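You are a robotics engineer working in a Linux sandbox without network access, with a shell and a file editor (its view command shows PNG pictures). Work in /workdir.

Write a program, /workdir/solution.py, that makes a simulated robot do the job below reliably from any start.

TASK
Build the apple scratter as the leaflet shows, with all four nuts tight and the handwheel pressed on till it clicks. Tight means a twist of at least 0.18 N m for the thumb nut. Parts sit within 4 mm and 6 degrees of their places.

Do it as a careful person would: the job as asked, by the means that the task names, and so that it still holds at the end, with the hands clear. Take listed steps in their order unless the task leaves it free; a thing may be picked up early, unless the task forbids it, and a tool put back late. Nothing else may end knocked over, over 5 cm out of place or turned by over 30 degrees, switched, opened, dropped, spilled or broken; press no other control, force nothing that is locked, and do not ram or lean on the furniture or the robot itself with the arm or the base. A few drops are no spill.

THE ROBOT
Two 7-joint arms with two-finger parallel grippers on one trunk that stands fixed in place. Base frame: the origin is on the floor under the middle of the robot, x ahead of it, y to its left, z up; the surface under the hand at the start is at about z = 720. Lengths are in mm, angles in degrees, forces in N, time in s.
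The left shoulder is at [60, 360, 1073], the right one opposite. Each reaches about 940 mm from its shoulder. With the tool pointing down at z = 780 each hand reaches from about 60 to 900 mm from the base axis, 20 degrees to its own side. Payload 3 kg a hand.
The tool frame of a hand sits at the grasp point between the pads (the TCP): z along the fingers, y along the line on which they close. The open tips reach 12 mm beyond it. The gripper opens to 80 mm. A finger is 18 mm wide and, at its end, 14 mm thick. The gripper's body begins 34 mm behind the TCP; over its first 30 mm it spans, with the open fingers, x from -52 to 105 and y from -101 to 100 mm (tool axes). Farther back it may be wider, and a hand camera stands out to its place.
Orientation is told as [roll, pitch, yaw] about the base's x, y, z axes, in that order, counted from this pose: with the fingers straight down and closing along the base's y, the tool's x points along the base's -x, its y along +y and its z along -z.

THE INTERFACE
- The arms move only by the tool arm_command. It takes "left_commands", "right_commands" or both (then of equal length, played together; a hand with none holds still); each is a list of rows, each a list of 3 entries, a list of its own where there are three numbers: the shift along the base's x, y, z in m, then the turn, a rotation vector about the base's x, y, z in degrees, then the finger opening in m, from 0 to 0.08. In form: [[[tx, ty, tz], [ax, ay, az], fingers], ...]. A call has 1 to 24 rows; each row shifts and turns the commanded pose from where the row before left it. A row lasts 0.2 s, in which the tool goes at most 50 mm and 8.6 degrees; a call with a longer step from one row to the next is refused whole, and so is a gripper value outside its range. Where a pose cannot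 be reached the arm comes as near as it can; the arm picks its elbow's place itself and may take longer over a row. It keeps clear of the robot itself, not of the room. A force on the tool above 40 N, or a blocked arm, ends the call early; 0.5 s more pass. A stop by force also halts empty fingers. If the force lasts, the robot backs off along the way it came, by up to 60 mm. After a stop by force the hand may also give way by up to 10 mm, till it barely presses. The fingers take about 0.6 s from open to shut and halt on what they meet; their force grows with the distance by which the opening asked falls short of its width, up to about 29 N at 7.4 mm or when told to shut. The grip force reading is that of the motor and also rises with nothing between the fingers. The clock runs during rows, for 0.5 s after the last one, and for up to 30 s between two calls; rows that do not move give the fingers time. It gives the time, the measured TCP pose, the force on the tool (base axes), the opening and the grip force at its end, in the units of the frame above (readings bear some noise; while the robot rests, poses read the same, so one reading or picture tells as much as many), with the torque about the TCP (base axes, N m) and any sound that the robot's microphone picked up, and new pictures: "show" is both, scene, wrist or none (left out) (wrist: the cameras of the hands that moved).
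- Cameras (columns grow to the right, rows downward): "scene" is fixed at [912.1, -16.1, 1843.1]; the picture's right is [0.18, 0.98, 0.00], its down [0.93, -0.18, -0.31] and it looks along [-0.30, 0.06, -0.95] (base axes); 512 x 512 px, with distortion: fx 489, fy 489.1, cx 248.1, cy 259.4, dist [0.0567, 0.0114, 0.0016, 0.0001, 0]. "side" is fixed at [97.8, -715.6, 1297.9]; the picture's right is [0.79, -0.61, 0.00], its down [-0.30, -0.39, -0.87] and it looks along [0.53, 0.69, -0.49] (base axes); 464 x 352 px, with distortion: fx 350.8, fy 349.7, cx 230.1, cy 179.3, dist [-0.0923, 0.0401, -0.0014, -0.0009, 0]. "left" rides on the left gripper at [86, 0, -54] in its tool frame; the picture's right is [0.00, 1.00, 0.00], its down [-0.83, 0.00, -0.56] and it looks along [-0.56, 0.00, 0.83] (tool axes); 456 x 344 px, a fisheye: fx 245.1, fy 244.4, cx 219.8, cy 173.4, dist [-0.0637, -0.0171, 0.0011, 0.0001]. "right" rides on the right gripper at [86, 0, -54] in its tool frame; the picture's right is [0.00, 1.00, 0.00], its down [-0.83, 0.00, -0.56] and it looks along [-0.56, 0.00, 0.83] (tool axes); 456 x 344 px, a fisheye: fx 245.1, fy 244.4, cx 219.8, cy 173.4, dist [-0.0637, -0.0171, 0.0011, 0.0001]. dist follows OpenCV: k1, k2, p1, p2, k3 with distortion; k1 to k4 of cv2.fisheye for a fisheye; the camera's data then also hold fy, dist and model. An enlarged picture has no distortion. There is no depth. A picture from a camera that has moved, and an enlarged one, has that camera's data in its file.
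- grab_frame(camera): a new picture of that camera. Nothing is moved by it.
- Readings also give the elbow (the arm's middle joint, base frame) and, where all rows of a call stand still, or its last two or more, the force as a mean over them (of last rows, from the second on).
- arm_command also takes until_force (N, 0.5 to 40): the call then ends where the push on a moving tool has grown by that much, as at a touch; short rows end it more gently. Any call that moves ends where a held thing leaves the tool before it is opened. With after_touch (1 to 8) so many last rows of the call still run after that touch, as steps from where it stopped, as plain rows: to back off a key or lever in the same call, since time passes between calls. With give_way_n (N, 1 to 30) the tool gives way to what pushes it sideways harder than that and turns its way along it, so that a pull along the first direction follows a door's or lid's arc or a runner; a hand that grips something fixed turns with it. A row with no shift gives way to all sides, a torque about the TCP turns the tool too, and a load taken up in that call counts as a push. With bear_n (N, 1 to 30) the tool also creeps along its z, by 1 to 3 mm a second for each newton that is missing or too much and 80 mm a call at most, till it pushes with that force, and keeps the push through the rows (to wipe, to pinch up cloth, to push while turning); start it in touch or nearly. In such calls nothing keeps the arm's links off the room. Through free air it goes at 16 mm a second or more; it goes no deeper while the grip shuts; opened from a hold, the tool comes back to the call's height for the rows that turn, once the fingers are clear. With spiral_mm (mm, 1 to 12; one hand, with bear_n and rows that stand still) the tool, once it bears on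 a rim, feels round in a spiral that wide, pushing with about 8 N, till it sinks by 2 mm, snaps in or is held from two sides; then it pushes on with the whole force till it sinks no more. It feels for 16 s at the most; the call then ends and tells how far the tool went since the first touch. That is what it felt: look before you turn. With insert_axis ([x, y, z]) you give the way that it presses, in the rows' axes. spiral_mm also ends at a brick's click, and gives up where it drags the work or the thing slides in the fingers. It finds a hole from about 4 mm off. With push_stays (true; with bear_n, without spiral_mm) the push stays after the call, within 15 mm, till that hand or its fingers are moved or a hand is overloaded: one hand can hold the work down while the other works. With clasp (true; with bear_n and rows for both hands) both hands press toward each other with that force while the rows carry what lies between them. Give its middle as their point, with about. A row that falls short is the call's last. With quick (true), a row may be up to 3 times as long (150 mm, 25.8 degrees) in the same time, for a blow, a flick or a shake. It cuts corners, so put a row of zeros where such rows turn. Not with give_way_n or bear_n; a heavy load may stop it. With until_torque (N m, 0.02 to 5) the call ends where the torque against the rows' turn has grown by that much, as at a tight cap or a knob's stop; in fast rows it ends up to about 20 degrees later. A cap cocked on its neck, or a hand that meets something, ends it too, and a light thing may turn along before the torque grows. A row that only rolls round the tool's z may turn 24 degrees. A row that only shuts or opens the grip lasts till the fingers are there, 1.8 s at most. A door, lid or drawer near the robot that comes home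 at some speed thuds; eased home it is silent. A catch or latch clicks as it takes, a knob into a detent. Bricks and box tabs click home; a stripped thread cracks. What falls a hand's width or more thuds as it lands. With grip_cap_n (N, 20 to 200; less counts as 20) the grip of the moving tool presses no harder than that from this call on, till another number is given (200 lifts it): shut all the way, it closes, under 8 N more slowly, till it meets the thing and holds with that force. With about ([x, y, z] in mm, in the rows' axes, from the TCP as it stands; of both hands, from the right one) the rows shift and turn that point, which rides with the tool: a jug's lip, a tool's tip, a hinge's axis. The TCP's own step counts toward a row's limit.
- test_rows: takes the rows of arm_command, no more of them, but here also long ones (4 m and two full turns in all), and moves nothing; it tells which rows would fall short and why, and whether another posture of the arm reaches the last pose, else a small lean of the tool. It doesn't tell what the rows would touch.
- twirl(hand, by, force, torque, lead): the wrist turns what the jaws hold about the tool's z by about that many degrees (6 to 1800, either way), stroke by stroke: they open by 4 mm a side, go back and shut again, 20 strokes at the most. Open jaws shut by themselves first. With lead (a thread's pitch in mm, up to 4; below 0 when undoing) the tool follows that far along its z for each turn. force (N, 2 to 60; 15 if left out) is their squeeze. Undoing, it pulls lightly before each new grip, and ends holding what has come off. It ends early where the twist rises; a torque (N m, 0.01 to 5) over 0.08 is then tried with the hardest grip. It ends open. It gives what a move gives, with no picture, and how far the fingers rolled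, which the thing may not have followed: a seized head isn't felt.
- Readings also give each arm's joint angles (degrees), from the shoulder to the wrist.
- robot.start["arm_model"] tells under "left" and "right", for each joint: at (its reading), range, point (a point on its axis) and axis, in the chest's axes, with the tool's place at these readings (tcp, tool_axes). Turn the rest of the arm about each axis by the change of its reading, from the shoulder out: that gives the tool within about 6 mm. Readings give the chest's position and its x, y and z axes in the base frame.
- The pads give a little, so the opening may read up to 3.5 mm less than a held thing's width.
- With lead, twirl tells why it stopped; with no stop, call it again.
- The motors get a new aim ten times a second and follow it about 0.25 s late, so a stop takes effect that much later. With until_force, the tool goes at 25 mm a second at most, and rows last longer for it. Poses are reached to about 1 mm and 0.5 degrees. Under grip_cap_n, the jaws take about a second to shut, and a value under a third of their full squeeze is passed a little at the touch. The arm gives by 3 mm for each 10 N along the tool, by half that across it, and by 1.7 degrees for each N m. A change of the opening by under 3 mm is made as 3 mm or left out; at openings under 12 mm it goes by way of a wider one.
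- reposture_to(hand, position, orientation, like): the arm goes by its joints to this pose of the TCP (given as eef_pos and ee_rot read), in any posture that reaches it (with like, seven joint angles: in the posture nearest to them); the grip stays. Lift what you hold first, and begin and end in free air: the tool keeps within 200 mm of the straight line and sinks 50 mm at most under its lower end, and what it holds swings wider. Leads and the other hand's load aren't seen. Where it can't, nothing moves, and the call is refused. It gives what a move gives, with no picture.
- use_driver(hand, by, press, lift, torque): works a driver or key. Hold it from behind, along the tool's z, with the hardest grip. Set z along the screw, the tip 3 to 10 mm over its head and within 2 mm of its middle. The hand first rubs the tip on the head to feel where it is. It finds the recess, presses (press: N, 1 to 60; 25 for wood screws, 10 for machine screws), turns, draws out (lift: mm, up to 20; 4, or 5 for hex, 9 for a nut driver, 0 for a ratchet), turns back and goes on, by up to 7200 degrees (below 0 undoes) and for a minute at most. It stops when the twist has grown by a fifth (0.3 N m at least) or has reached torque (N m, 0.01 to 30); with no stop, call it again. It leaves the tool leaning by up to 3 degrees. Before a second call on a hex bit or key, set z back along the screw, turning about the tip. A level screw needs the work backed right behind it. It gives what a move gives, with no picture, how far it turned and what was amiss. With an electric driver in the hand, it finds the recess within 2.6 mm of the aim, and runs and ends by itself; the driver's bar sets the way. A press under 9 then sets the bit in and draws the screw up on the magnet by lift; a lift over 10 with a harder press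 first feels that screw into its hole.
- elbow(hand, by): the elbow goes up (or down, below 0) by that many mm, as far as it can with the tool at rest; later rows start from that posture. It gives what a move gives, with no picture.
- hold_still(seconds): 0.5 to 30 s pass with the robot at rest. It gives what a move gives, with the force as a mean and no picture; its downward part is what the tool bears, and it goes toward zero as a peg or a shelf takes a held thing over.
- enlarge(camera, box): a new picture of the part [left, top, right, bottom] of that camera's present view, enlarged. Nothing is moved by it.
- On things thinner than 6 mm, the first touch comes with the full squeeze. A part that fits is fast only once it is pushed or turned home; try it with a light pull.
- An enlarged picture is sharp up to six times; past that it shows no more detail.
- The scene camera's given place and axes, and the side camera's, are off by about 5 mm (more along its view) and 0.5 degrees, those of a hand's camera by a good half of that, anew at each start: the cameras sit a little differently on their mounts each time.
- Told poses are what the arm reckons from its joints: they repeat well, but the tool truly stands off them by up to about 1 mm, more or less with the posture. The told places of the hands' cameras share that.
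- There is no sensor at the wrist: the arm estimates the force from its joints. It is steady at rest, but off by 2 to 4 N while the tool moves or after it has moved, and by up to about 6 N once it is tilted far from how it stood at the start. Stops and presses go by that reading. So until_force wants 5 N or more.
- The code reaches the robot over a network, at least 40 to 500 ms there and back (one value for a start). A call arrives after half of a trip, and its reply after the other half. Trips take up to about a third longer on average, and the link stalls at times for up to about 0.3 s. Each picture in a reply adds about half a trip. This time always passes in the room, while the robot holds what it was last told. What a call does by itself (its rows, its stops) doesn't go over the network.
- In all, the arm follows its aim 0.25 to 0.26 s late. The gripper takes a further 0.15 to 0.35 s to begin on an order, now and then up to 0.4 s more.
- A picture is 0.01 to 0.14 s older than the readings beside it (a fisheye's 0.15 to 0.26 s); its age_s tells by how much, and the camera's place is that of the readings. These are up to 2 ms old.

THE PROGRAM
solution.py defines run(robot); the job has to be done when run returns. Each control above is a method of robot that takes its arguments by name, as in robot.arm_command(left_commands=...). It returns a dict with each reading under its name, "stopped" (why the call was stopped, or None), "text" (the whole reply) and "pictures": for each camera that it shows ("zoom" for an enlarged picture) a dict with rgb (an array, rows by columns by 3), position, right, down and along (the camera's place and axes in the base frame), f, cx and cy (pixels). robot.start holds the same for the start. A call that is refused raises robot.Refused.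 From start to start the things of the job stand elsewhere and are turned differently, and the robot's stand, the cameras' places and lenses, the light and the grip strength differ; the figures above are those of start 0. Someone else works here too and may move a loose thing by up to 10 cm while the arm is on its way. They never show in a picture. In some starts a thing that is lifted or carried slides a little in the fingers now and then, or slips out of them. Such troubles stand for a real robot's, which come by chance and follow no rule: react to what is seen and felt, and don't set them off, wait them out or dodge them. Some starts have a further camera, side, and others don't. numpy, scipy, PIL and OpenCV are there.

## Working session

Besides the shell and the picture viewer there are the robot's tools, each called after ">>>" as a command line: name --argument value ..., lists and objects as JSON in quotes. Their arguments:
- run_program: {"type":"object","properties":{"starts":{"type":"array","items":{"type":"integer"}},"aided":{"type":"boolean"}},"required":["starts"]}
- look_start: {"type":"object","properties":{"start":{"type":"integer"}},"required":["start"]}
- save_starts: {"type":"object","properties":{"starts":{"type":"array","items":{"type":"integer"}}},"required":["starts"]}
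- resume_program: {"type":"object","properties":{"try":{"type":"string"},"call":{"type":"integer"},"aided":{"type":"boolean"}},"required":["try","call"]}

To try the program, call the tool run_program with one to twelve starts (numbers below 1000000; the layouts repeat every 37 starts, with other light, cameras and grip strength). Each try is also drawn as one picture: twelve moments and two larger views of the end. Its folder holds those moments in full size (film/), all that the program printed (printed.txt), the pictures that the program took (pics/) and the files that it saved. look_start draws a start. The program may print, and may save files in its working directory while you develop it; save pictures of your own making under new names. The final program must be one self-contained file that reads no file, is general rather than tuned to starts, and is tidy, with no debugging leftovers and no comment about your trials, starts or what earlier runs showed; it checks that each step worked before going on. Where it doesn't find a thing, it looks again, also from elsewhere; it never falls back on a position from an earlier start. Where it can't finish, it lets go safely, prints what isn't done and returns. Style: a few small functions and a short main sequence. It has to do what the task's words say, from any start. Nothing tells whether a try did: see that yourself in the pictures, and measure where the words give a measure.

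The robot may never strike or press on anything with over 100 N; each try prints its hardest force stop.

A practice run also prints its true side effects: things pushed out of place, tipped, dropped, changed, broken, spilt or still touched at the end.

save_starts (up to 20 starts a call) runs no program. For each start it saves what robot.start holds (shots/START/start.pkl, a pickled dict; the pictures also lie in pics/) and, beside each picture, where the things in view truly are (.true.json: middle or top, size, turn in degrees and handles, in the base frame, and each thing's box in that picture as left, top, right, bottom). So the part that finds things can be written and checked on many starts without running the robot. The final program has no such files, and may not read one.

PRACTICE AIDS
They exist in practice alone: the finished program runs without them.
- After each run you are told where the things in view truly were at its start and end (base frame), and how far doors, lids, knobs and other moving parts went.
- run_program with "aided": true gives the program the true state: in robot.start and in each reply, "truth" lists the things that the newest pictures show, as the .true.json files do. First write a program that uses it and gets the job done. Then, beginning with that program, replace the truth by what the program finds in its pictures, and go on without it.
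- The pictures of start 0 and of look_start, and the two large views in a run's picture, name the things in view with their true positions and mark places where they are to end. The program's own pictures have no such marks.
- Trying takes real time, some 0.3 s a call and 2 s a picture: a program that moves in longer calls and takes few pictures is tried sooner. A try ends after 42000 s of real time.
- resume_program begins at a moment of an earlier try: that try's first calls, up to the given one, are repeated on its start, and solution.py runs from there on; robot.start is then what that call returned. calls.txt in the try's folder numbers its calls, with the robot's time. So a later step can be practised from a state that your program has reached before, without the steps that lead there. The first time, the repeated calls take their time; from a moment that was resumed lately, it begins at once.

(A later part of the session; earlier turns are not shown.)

```bash
cd /workdir; cat dev/g_plan.py
```

```text
# ---------------------------------------------------------------- planning

# The leaflet's steps, and the parts' places on the base, whose name plate is at -y.
STEPS = ('dish', 'cheek', 'cheek', 'bush', 'bush', 'board', 'board', 'drum', 'rail', 'rail', 'hopper',
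         'nut', 'nut', 'nut', 'nut', 'wheel')
SEATS = dict(dish=[pose(z=15)], cheek=[pose(60, 0, 20), pose(-60, 0, 20, yaw=180)],
             bush=[pose(x, 0, 94) for x in (60, -60)], board=[pose(0, y, 60) for y in (38, -38)], drum=[pose(z=113)],
             rail=[pose(x, 0, 120) for x in (60, -60)], hopper=[pose(z=142)],
             nut=[pose(x, y, 150, yaw=-90 * np.sign(y)) for x, y in RODS], wheel=[pose(89.5, 0, 113, pitch=90)])
SYMMETRIES = dict(dish=HALF_TURNS, cheek=[pose()], bush=HALF_TURNS, board=HALF_TURNS, rail=HALF_TURNS, nut=ALL_ROUND,
                  drum=[pose(roll=roll) for roll in (0, 10, -10, 20, -20)], hopper=HALF_TURNS, wheel=[pose()])
SEAT_TURNS = {**SYMMETRIES, 'nut': [pose(yaw=yaw) for yaw in range(-30, 31, 15)], 'wheel': ALL_ROUND}

Move = collections.namedtuple('Move', 'score arm part hold tool goal seat', defaults=[None] * 4)


class Hold(collections.namedtuple('Hold', 'place yaw narrow width lean aside cant extra creep rest turn worth',
                                  defaults=(0, 0, 0, 0, 0, np.eye(4), 0, 1))):
    """A way to hold a part that lies in the pose rest.

    A lean turns the tool about the fingers' line; above zero it raises the camera. The hand may be aside and canted
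    when it shuts, since the fingers then draw the part to their middle. It creeps along its x before it shuts, and
    turns the part about the fingers' line before it lays it down. Extra and worth make a hold a later choice.
    """

    def pose(self):
        lean, (x, y, z) = np.radians(self.lean), self.place
        if self.cant:
            z = max(z, 13.5 + (self.opening / 2 + 14) * np.radians(abs(self.cant)))
        over = pose(x, y, z + 12 * np.cos(lean) + 9 * abs(np.sin(lean)) - 12, yaw=self.yaw)
        return inv(self.rest) @ over @ pose(np.clip(0.3 * self.lean, -6, 6), pitch=self.lean) @ DOWN

    def grasp(self):
        return self.pose @ pose(y=self.aside, roll=self.cant)

    @property
    def opening(self):
        return min(80, self.narrow + 2 * abs(self.aside))

    @property
    def cost(self):
        return self.extra + abs(self.lean) / 40 + abs(self.aside) / 48 + abs(self.cant) / 16

    def varied(self, yaw, lean, aside, cant):
        most = 4.5 if self.aside else 9
        return self._replace(yaw=self.yaw + yaw, lean=np.clip(self.lean + lean, -28, 48),
                             aside=np.clip(self.aside + aside, -24, 24) * bool(self.aside),
                             cant=np.clip(self.cant + cant, -most, most))


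def holds(places, yaws, opening, width, leans=(0,), slacks=((0, 0),), **more):
    return [Hold(place, yaw, opening, width, lean, *slack, **more)
            for place, yaw, lean, slack in itertools.product(places, yaws, leans, slacks)]


def righting(kind, angles, place, width, length):
    """Holds that tip a small lying part most of the way over, and holds that only move it to where that can be done."""
    rest, leans = lying(kind, *angles), (0, 20, -20, 35)
    turn, ends = min(75, tilt(rest) - 15), [(0, y, place[2]) for y in (0, 6, -6)]
    return ([Hold(place, yaw, width + 12, width, lean, extra=-3, rest=rest, turn=turn)
             for yaw, lean in ((0, -27), (180, 48))]
            + holds([place], [0, 180], width + 12, width, leans, CANTS, worth=1 / 5, rest=rest)
            + holds(ends, [90, -90], length + 12, length, leans, worth=1 / 6, rest=rest))


def upending(kind, angles, place, opening, width, leans=(0,), creep=0):
    """Holds that stand a long lying part on either of its ends; the place is told in the part's own axes."""
    rests = [pose(yaw=yaw) @ lying(kind, *angles) for yaw in (0, 180)]
    return [Hold((-place[0], carry(rest, (0, 0, place[1]))[1], place[2]), 0, opening, width, lean,
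                 creep=creep, rest=rest, turn=90) for rest in rests for lean in leans]


def on_end(kind, angles, height, yaw, width):
    """Holds from above on a long part that stands on either of its ends."""
    return [hold for sign in (1, -1) for hold in holds([(0, 0, height)], [yaw, yaw + 180], width + 14, width,
                                                       rest=lying(kind, *np.multiply(sign, angles)))]


# Holds by which a part can go into the scratter, and further ones by which it can be moved on the table.
FITTING = dict(dish=holds([(-41.2, -22, 25)], [90], 24, 3) + holds([(-41.2, 22, 25)], [-90], 24, 3)
               + holds([(0, -61.2, 25)], [0, 180], 24, 3, extra=0.5),
               cheek=holds([(0, -23, 88)], [90], 30, 20) + holds([(0, 23, 88)], [-90], 30, 20),
               bush=holds([(0, 0, 23)], [90], 38, 26),
               board=holds([(0, 0, 70)], [0], 22, 8) + holds([(25, 0, 70)], [180], 22, 8, extra=5)
               + holds([(0, 0, 75)], [0], 13, 8, extra=5),
               drum=holds([(103, 0, 0)], [0], 30, 9.8, creep=5.3),
               rail=holds([(0, -56, 15)], [90], 32, 20) + holds([(0, -56, 15)], [-90], 32, 20, extra=1),
               hopper=holds([(0, 0, 50)], [0], 80, 77.5), nut=holds([(0, 0, 22)], [0], 38, 26.4),
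               wheel=holds([(0, 0, 25)], [0, 20, -20, 40, -40], 40, 26))
LEANS = (0, 10, -10, 20, -20, 30, 40)
CANTS, ASIDES = [(0, 0), (0, 8), (0, -8)], list(itertools.product((24, -24), (0, 4, -4)))
ON_CRANK = lying('wheel', 180, -21.5, 180)
FETCHING = dict(dish=holds([(-41.2, y, 25) for y in (-22, 0, 22)], [90, -90], 24, 3, LEANS[:5])
                + holds([(0, -61.2, 25)], [0, 180], 24, 3, LEANS[:5]),
                cheek=holds([(0, -23, 88), (0, 23, 88)], [90, -90], 30, 20, LEANS[:5])
                + holds([(0, -60, 88), (0, 60, 88)], [90, -90], 30, 20, LEANS[:5], worth=1 / 3)
                + on_end('cheek', (90, 0), 178, 90, 20)
                + upending('cheek', (-90, -90), (0, 39.25, 19), 80, 78.5)
                + upending('cheek', (-90, 90), (0, 39.25, 19), 80, 78.5),
                bush=holds([(0, 0, 23)], [90], 38, 26, LEANS, CANTS)
                + holds([(0, 0, 19)], [90], 38, 26, LEANS, ASIDES, extra=1)
                + holds([(0, 0, 23)], [0], 44, 32, LEANS, CANTS, extra=1)
                + righting('bush', (0, -90), (-1, 0, 19), 32, 26) + righting('bush', (90, 0, -90), (-1, 0, 22), 26, 26)
                + righting('bush', (180, 0, -90), (0, 0, 17), 26, 32),
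                board=upending('board', (90, 0), (60.5, 29.5, 14), 72, 59, creep=-4)
                + holds([(x, 0, 77) for x in (0, 35, -35)], [0], 26, 8, LEANS, CANTS + [(0, 16), (0, -16)], worth=1 / 3)
                + on_end('board', (0, 90), 95, 0, 8),
                drum=holds([(x, 0, 5) for x in (0, 25, -25)], [0, 180], 72, 56, LEANS, extra=2),
                rail=[hold for y, extra in ((0, 0), (-45, 0.5), (-64, 1.5))
                      for hold in holds([(0, y, 15)], [90, -90], 32, 20, LEANS, CANTS + ASIDES, extra=extra)]
                + [hold for y in (50, 30, 72) for hold in upending('rail', (-90, -90), (y, 11, 15), 34, 22, (0, -20))]
                + on_end('rail', (90, 0), 178, 90, 20),
                hopper=FITTING['hopper'] + holds([(0, -35, 50)], [0, 180], 24, 5.2, LEANS[:5], extra=2),
                nut=holds([(0, 0, 21)], [0], 38, 26.4, LEANS, CANTS)
                + holds([(0, 0, 25)], [0], 38, 26.4, LEANS, CANTS, extra=1)
                + holds([(0, 0, 18)], [0], 38, 26.4, LEANS, ASIDES, extra=1)
                + righting('nut', (0, -90), (-4, 0, 15.5), 26.4, 22)
                + righting('nut', (0, -67), (-4, 0, 16.5), 26.4, 24)
                + righting('nut', (0, 180), (0, 0, 15.5), 26.4, 26.4),
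                wheel=holds([(0, 0, 25)], range(0, 360, 20), 40, 26, LEANS)
                + holds([carry(ON_CRANK, (26, 0, 2))], [0, 180], 16, 7.4, rest=ON_CRANK))
ENOUGH, AMPLE = 2.0, 12.0
SPOTS = np.array(list(itertools.product(range(340, 740, 20), range(-520, 521, 20))), float)


def from_line(points, a, b):
    share = np.clip((points - a) @ (b - a) / ((b - a) @ (b - a) + 1e-9), 0, 1)
    return np.linalg.norm(points - a - share[:, None] * (b - a), axis=1)


def approach(tool):
    """The direction from which the hand comes to a part: from above, but a level hand from behind."""
    return EZ if tool[2, 2] < -0.5 else unit(-tool[:3, 2] * [1, 1, 0])


def freedom(arm, tool, posture=None):
    """How far the arm is from the ends of its reach and its joints, the other arm and the walls, as a clearance."""
    wrist, _, _, (*_, swivel, bend, twist) = posture or arm.posture(tool)
    way = approach(tool)
    behind, level = wrist + 75 * way, 1 - way[2]
    spans = [np.linalg.norm(point - arm.shoulder) for point in (wrist, behind)]
    apart = np.linalg.norm(behind[:2] - arm.shoulder[:2] * (1, -1))
    return min((719 - max(spans)) / (2 + 4 * level), (min(spans) - 222) / (3 + 4 * level), (135 - abs(swivel)) / 3,
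               (2 * abs(bend) + 45 - abs(swivel)) / 3, 3.5 + abs(bend) / 8, (119 - twist) / 2, (twist + 209) / 2,
               (arm.side * tool[1, 3] + 260) / 6, (apart - 290) / 3, (SIDEWAYS + 60 - abs(behind[1])) / 3, AMPLE)


def limbs(tool, posture):
    """The ends and the radius of the flange, the wrist and the forearm."""
    knuckle = posture.wrist + 80 * posture.inward
    return (*carry(tool, [(0, 0, -150), (0, 0, -245)]), 48), (posture.wrist, knuckle, 60), (knuckle, posture.elbow, 50)


def room(arm, tool, opening, points, wanted=-np.inf):
    """The least clearance of hand and wrist from the points and the table, at the tool's pose and on the way there."""
    posture, way = arm.posture(tool), approach(tool)
    *tips, body = (carry(tool @ at, shape.corners)[:, 2].min() - TABLE for shape, at in gripper(opening))
    least = min(freedom(arm, tool, posture), body - 4, AMPLE * min(tips))
    if least < max(wanted, 0):
        return least if least >= 0 else least - AMPLE
    for (a, b, radius), back in itertools.product(limbs(tool, posture), (0,) if way[2] else (0, 75)):
        low = min(a[2], b[2])
        gaps = from_line(points[points[:, 2] > low - radius - AMPLE] - back * way, a, b)
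        least = min(least, gaps.min(initial=low - TABLE) - radius)
    points = points[np.abs(points - tool[:3, 3]).max(1) < 240]
    for back in (0, 20, 45, 80) if least >= wanted else ():
        local = carry(inv(tool), points - back * way)
        local = local[((local > [-70, -115, -150]) & (local < [125, 115, 25])).all(1)]
        for shape, at in gripper(opening) if len(local) else ():
            clearance = shape.distance(carry(inv(at), local)).min()
            least = min(least, clearance if clearance > 0 else clearance - AMPLE / 2)
    return least


def roomiest(arm, grasp, opening, where, turns, points, wanted=-np.inf):
    """The score and the pose of the turn that leaves most room; of equals, the one with the easiest posture."""
    best = -np.inf, where
    for turn in turns:
        tool = where @ turn @ grasp
        near = np.linalg.norm(tool[:3, 3] - 207 * tool[:3, 2] - arm.shoulder) < 812 and tool[2, 2] < 0.3
        if near or best[0] == wanted == -np.inf:
            way = approach(tool)
            strain = abs(arm.posture(tool).joints[6] + 20) / 600 + tilt(turn) / 10 + (1 - way[2]) * (1 - tool[2, 0]) * 3
            strain += 4 * sum(np.abs(as_step(inv(tool) @ failed)).max() < 8 for failed in arm.failed)
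            score = room(arm, tool, opening, points, max(wanted, best[0]) + strain) - strain
            best = max(best, (score, where @ turn), key=lambda option: option[0])
    return best


class Bench:
    """What stands where: the base, the (kind, pose on the base) built onto it, the loose parts and the fixtures."""

    def __init__(self, base, built=(), loose=(), fixed=()):
        self.base, self.built, self.loose, self.fixed = base, list(built), list(loose), list(fixed)
        self.thread = None  # how far the last nut has yet to go, till it is tight
        self.mishap, self.in_vain = base[:2, 3], []

    def doubt(self, place):
        """A lost part is less likely far from the last mishap, and where it was looked for in vain."""
        misses = sum(np.linalg.norm(place - other) < 25 for other in self.in_vain)
        return min(0.25, np.linalg.norm(place - self.mishap) / 1200) + 0.2 * misses

    def copy(self):
        return Bench(self.base, self.built, self.loose, self.fixed)

    def things(self, but=None):
        built = [Part(kind, self.base @ at) for kind, at in [('base', np.eye(4))] + self.built]
        return built + self.fixed + [part for part in self.loose if part is not but]

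    def bodies(self, but=None):
        return [part.body for part in self.things(but)]

    def around(self):
        """The bodies that may hide the scratter."""
        return [part.body for part in self.fixed + self.loose]

    def scratter(self, spread=(2, 2, 0.7, 0.05, 0.05, 1)):
        return Item([(SHAPES[kind], at) for kind, at in [('base', np.eye(4))] + self.built], self.base, spread)

    def stand(self, where):
        self.base = pose(*where[:2, 3], np.clip(where[2, 3], TABLE - 1.5, TABLE + 1.5), yaw=heading(where))

    def free_seats(self, kind):
        taken = [at[:3, 3] for other, at in self.built if other == kind]
        return [seat for seat in SEATS[kind] if not any(np.linalg.norm(seat[:3, 3] - t) < 20 for t in taken)]

    def missing(self):
        """The kinds of the parts that are still to be fitted and whose place is not known."""
        wanted = collections.Counter(STEPS[len(self.built):])
        return list((wanted - collections.Counter(part.kind for part in self.loose)).elements())

    def way(self, kind):
        """The direction from which such a part goes into its seat."""
        return self.base[:3, 0] if kind == 'wheel' else EZ


def by_score(move):
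    return move.score


def take(arm, part, hold, points, wanted=-np.inf, turns=None):
    """The best way to take the part up by this hold, as a move without a goal."""
    turns = turns or SYMMETRIES[part.kind]
    score, turned = roomiest(arm, hold.grasp, hold.opening, part.pose, turns, points, wanted + hold.cost)
    if score - hold.cost > wanted:
        own = carry(inv(hold.grasp), part.shape.skin)
        between = hold.aside and (np.abs(carry(inv(turned @ hold.grasp), points)) < (14, 40, 14)).all(1).any()
        if between or min(shape.distance(carry(inv(at), own)).min() for shape, at in gripper(hold.opening)) < -1.5:
            score = -np.inf
    score -= hold.cost
    return Move(min(score, score * hold.worth), arm, part, hold, turned @ hold.grasp)


def put(move, where, turns, points):
    """The score and the pose of the best way to leave the part of the move there."""
    return roomiest(move.arm, move.hold.pose, min(80, move.hold.width + 12), where, turns, points)


def best_fitting(arms, bench, parts):
    """The move with most room that takes one of the parts to a free seat; of equals, the shortest."""
    best, rank = None, -np.inf
    for part in parts:
        points = cloud(bench.things(but=part))
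        moves = [take(arm, part, hold, points) for arm in arms for hold in FITTING[part.kind]]
        for move, seat in itertools.product(sorted(moves, key=by_score, reverse=True), bench.free_seats(part.kind)):
            if best is None or move.score + 0.1 * (move.score + AMPLE) > rank:
                score, goal = put(move, bench.base @ seat, SEAT_TURNS[part.kind], points)
                least = min(score, move.score)
                worth = least + 0.1 * (score + move.score) - np.linalg.norm((goal - part.pose)[:2, 3]) / 200
                if best is None or worth > rank:
                    best, rank = move._replace(score=least, goal=goal, seat=inv(bench.base) @ goal), worth
    return best


def eased(move, points):
    """The move with its hold varied at random, as far as that gains room."""
    turn = inv(move.part.pose) @ move.tool @ inv(move.hold.grasp)
    sizes = np.array([10 * (move.part.kind == 'nut' and abs(move.part.pose[2, 2]) > 0.9), 6, 8, 3])
    for step in np.random.default_rng(0).normal(size=(200, 4)) * np.geomspace(sizes + 1e-6, sizes / 10 + 1e-6, 200):
        move = max(move, take(move.arm, move.part, move.hold.varied(*step), points, move.score, [turn]), key=by_score)
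    return move


def best_fetching(arms, bench, part):
    """The way with most room to take the part up by any hold."""
    points, best = cloud(bench.things(but=part)), {}
    level = max(hold.rest[2, :3] @ part.pose[2, :3] for hold in FETCHING[part.kind])
    for hold, arm in itertools.product(sorted(FETCHING[part.kind], key=lambda hold: hold.cost), arms):
        top = max([move.score for move in best.values()], default=-np.inf)
        if top < AMPLE - 2 - hold.cost and hold.rest[2, :3] @ part.pose[2, :3] > max(0.4, level - 0.05):
            family = arm, bool(hold.aside), hold.lean < 0, hold.turn
            known = best.get(family, Move(-2 * AMPLE, None, part))
            best[family] = max(known, take(arm, part, hold, points, top if top > ENOUGH else known.score), key=by_score)
    moves = sorted(best.values(), key=by_score, reverse=True) + [Move(-np.inf, None, part)]
    if moves[0].score < ENOUGH and part.kind in ('nut', 'bush', 'rail'):
        moves += [eased(move, points) for move in [move for move in moves if move.arm and not move.hold.turn][:4]]
    return max(moves, key=by_score)


def free_spots(bench, part, lay):
    """Poses on the table for the part, laid like that; those well clear of everything and near the scratter first."""
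    tree, low = cKDTree(cloud(bench.things(but=part))[:, :2]), carry(lay, part.shape.skin)[:, :2]
    footprint = low[np.unique((low / 20).round(), axis=0, return_index=True)[1]]
    yaws = np.arange(0, 360, 45)
    prints = np.array([SPOTS[:, None] + footprint @ pose(yaw=-yaw)[:2, :2] for yaw in yaws])
    gaps = tree.query(prints)[0].min(2)
    worth = np.minimum(gaps, 100) - 0.1 * np.linalg.norm(SPOTS - bench.base[:2, 3], axis=1)
    worth[(gaps < 25) | (prints[..., 0].min(2) < 315) | (np.abs(prints[..., 1]).max(2) > 560)] = -np.inf
    while worth.max() > -np.inf:
        turn, spot = np.unravel_index(worth.argmax(), worth.shape)
        yield pose(*SPOTS[spot], TABLE, yaw=yaws[turn]) @ lay
        worth[turn, np.linalg.norm(SPOTS - SPOTS[spot], axis=1) < 70] = -np.inf


def prospect(arms, bench, part):
    """How much room there is to fit the part, or else to turn it further upright."""
    score = best_fitting(arms, bench, [part]).score + 3
    if score > 0 or tilt(part.pose) < 45:
        return score
    move = best_fetching(arms, bench, part)
    return move.score - ENOUGH if move.hold and move.hold.turn else score


def laid_out(arms, bench, move, later):
    """How well the part can be laid down where it is easy to go on with, and the move with that goal."""
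    part, hold, then = move.part, move.hold, later.copy()
    then.loose.remove(part)
    points, best = cloud(bench.things(but=part)), (-np.inf, move)
    for spot in itertools.islice(free_spots(bench, part, lowered(part.shape, pose(pitch=hold.turn) @ hold.rest)), 240):
        score, goal = put(move, spot, [np.eye(4)], points)
        if score > max(best[0] + 0.3, 0):
            score = min(score, prospect(arms, then, Part(part.kind, settled(part.shape, goal))))
            best = max(best, (score, move._replace(goal=goal)), key=lambda option: option[0])
        if best[0] > AMPLE / 2:
            break
    return best


def touches(part):
    """Low places on the part's top on which the shut fingertips can press."""
    corners = carry(part.pose, part.shape.corners)
    lines = [np.arange(low, high, 3) for low, high in zip(corners.min(0), corners.max(0))]
    grid = np.stack(np.meshgrid(*lines, indexing='ij'), -1)
    inside = np.array([part.shape.distance(carry(inv(part.pose), plane.reshape(-1, 3))) < 0 for plane in grid])
    tops = np.float32((inside.reshape(grid.shape[:3]) * lines[2]).max(2)) + 1.5
    firm = (tops > TABLE) & (tops < lines[2][0] + 35) & (cv2.dilate(tops, np.ones((9, 9))) < tops + 10)
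    depth = cv2.distanceTransform(np.pad(np.uint8(firm), 1), cv2.DIST_L2, 3)[1:-1, 1:-1]
    points = np.dstack([grid[:, :, 0, :2], tops])[firm][np.argsort(-depth[firm])]
    return thinned(points, np.clip(0.35 * part.shape.size, 8, 40))


def clear_shifts(arms, bench, part):
    """Shifts that take the part clear of its neighbours and of the table's edge, and within easy reach; best first."""
    points, footprint = cloud(bench.things(but=part)), thinned(cloud([part]), 6)[:, :2]
    tree, tall = cKDTree(points[:, :2]), cKDTree(points[points[:, 2] > TABLE + 45, :2])

    def plight(shift):
        x, y = footprint.mean(0) + shift[:2]
        reach = min(np.linalg.norm((x, y) - arm.shoulder[:2]) for arm in arms)
        gap = tree.query(footprint + shift[:2])[0].min()
        crowding = 45 - gap, 20 * (gap < 4), (130 - tall.query((x, y))[0]) / 2
        return np.clip([*crowding, reach - 770, 390 - x, abs(y) - 500], 0, None).sum()

    def scraping(shift):
        return sum((8 - tree.query(footprint + share * shift[:2])[0]).clip(0).mean() for share in np.linspace(0, 1, 9))

    shifts = [length * turn[:3, 0] for length in (45, 75, 110, 155, 200, 250) for turn in ALL_ROUND]
    shifts = [shift for shift in shifts if plight(shift) < plight(0 * EZ) - 10]
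    smooth, tight = ([shift for shift in shifts if scraping(shift) <= k * scraping(0 * EZ)] for k in (0.7, 2))
    return sorted(smooth or tight, key=lambda shift: plight(shift) + 5 * scraping(shift) + np.linalg.norm(shift) / 8)


def best_drag(arms, bench, part):
    """A move without a hold: the fingertips press on the part and draw it over the table."""
    shifts = clear_shifts(arms, bench, part)[:10]
    points, own, moves = cloud(bench.things(but=part)), cloud([part]), []
    for place, lean, arm in itertools.product(touches(part) if shifts else (), (0, 15, 30, 42), arms):
        tips = pose(pitch=lean) @ DOWN @ pose(9 * bool(lean), 0, -12)
        in_way = np.vstack([points, own[own[:, 2] > place[2] + 14]])
        score, at = roomiest(arm, tips, 0, pose(*place), ALL_ROUND, in_way, 0)
        moves.append(Move(score, arm, part, None, at @ tips))
    best = Move(-np.inf, None, part)
    for rank, shift in enumerate(shifts):
        for move in sorted(moves, key=by_score, reverse=True)[:40]:
            ahead, aside = carry(pose(yaw=-angle(EX, shift, EZ)), move.tool[:3, 3] - own.mean(0))[:2]
            on_way = [room(move.arm, pose(*k * shift) @ move.tool, 0, points) for k in (0.35, 0.7, 1)]
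            score = min(move.score, 6, *on_way)
            score -= (abs(aside) + max(0, -ahead)) / 25 + rank / 4 + (1 + move.tool[2, 2]) * 4
            best = max(best, move._replace(score=score, goal=pose(*shift) @ part.pose), key=by_score)
    return best


def awkward(arms, bench):
    """The moves that will lack room in their turn or whose part lies on another, each with the bench of that time."""
    bench, first = bench.copy(), STEPS[len(bench.built)]
    for kind in STEPS[len(bench.built):]:
        move = best_fitting(arms, bench, [part for part in bench.loose if part.kind == kind])
        if move:
            if move.score < ENOUGH:
                yield move, bench.copy()
            elif kind != first and kind not in STANDS and cloud([move.part])[:, 2].min() > TABLE + 2.5:
                yield move._replace(score=0), bench.copy()
            bench.loose.remove(move.part)
            bench.built.append((kind, move.seat))


def way_out(arms, bench, kind):
    """Frees a part that no hold gets at: lays a neighbour aside, or drags the part itself; else it is sought afresh."""
    parts = [part for part in bench.loose if part.kind == kind]
    for part, other in itertools.product(parts, bench.loose):
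        apart = np.linalg.norm((other.pose - part.pose)[:2, 3]) - part.shape.size - other.shape.size
        if other is not part and apart < 120:
            cleared, move = bench.copy(), best_fetching(arms, bench, other)
            cleared.loose.remove(other)
            if move.score > 0 and any(best(arms, cleared, part).score > 0 for best in (best_fetching, best_drag)):
                barred = Bench(bench.base, bench.built, bench.loose, bench.fixed + [Part(other.kind, other.pose)])
                score, move = laid_out(arms, barred, move, bench)
                if score > 0:
                    return move
    for part in parts:
        move = best_drag(arms, bench, part)
        if move.score > -AMPLE / 2:
            return move
    for arm in arms:
        arm.failed.clear()
    bench.loose = [part for part in bench.loose if part not in parts]
    raise Trouble(f'no way to take a {kind} to its place')


def next_move(arms, bench):
    """Lays out or draws in a part that lies awkwardly, if this is a good time for it; else fits the next part."""
    fetches = [(best_fetching(arms, bench, direct.part), direct, later) for direct, later in awkward(arms, bench)]
    for move, direct, later in sorted(fetches, key=lambda entry: -entry[0].score):
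        if move.score < ENOUGH and move.score < best_fetching(arms, later, move.part).score - 0.5 > -AMPLE / 2:
            continue
        if move.score < 0.5 and move.part.shape.size > 30:
            drag = best_drag(arms, bench, move.part)
            if max(move.score, drag.score, 0) < min(ENOUGH, best_drag(arms, later, move.part).score - 0.5):
                continue
            if drag.score > max(move.score, direct.score, 0):
                return drag
        if move.score > max(direct.score, -AMPLE / 2):
            score, move = laid_out(arms, bench, move, later)
            if score > max(direct.score + 3, 0):
                return move
    kind = STEPS[len(bench.built)]
    move = best_fitting(arms, bench, [part for part in bench.loose if part.kind == kind])
    return move if move and move.score > -AMPLE / 2 else way_out(arms, bench, kind)
```

View /workdir/runs/059_start156/film.png

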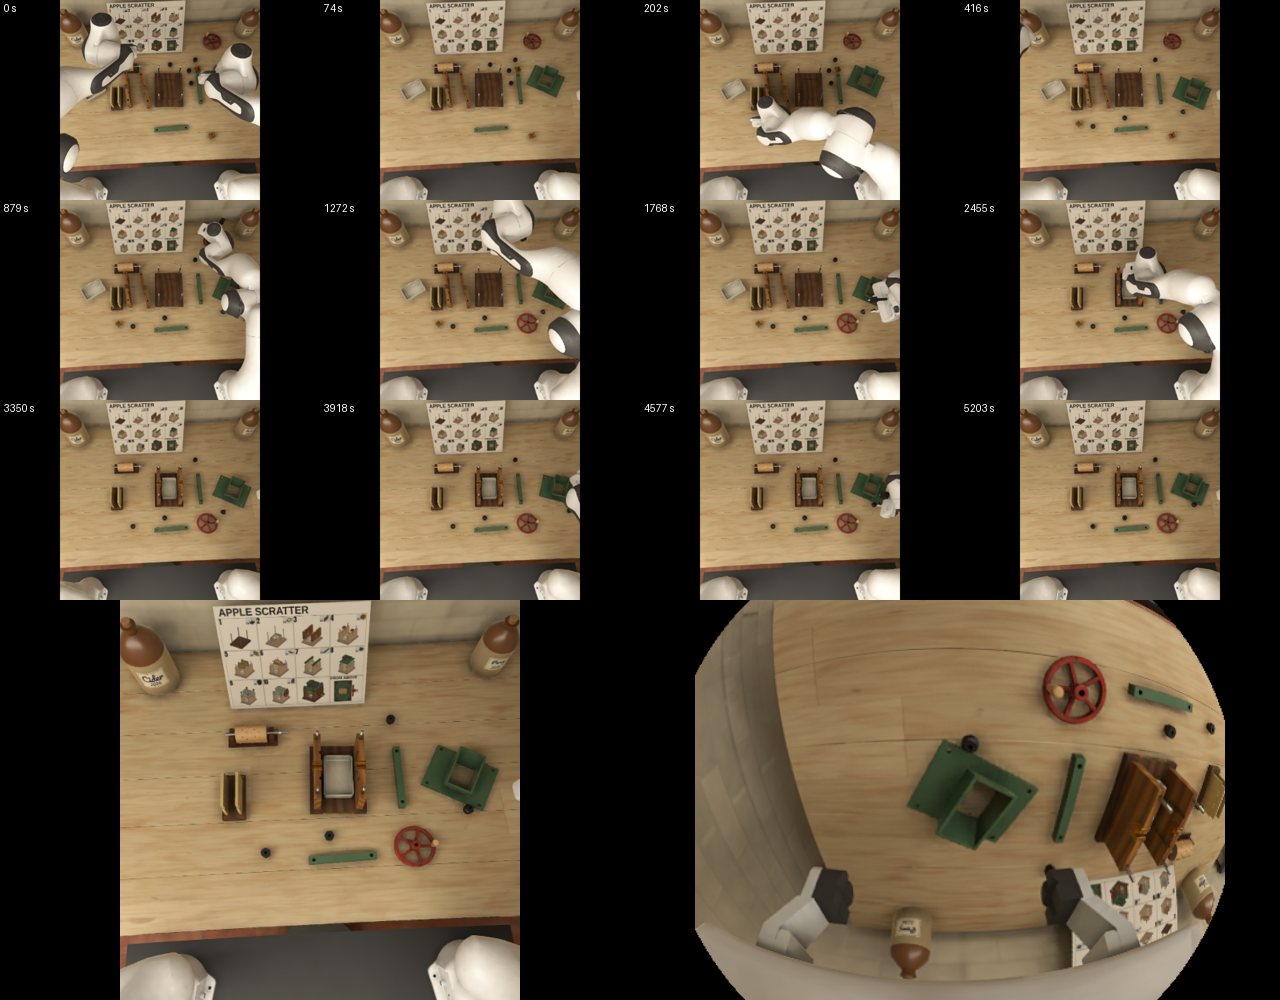

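```bash
cd /workdir; head -c 1500 runs/059_start156/calls.txt; echo; grep -n -i "stopped\|force" runs/059_start156/calls.txt | head -40 | cut -c1-260
```

```text
1 0.9 s arm_command
2 3.3 s arm_command
3 4.7 s reposture_to
4 5.7 s arm_command
5 9.0 s arm_command
6 9.3 s grab_frame
7 10.8 s reposture_to
8 13.6 s arm_command
9 14.0 s grab_frame
10 17.2 s arm_command
11 17.6 s grab_frame
12 19.3 s reposture_to
13 22.2 s arm_command
14 22.5 s grab_frame
15 25.5 s arm_command
16 27.4 s reposture_to
17 29.2 s arm_command
18 29.6 s grab_frame
19 32.4 s arm_command
20 32.9 s grab_frame
21 36.2 s arm_command
22 36.6 s grab_frame
23 38.5 s reposture_to
24 41.4 s arm_command
25 41.8 s grab_frame
26 43.2 s reposture_to
27 50.0 s arm_command
28 50.4 s grab_frame
29 54.4 s arm_command
30 54.7 s grab_frame
31 56.2 s reposture_to
32 59.9 s arm_command
33 60.3 s grab_frame
34 61.7 s reposture_to
35 65.6 s arm_command
36 65.9 s grab_frame
37 67.4 s reposture_to
38 68.5 s arm_command
39 74.0 s arm_command
40 75.3 s reposture_to
41 79.7 s arm_command
42 80.0 s grab_frame
43 84.1 s arm_command
44 84.5 s grab_frame
45 85.9 s reposture_to
46 89.6 s arm_command
47 90.0 s grab_frame
48 91.6 s reposture_to
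49 95.5 s arm_command
50 95.9 s grab_frame
51 97.5 s reposture_to
52 104.1 s arm_command
53 104.5 s grab_frame
54 105.1 s enlarge
55 136.4 s arm_command
56 140.0 s arm_command
57 141.1 s arm_command
58 143.5 s reposture_to
59 148.0 s arm_command
60 150.3 s reposture_to
61 152.4 s arm_command
62 154.5 s arm_command
63 154.8 s enlarge
64 155.4 s test_rows
65 158.5 s arm_command
66 160.9 s arm_command
67 163.3 s arm_command
68 165.8 s arm_command
69 168.5 s arm
```

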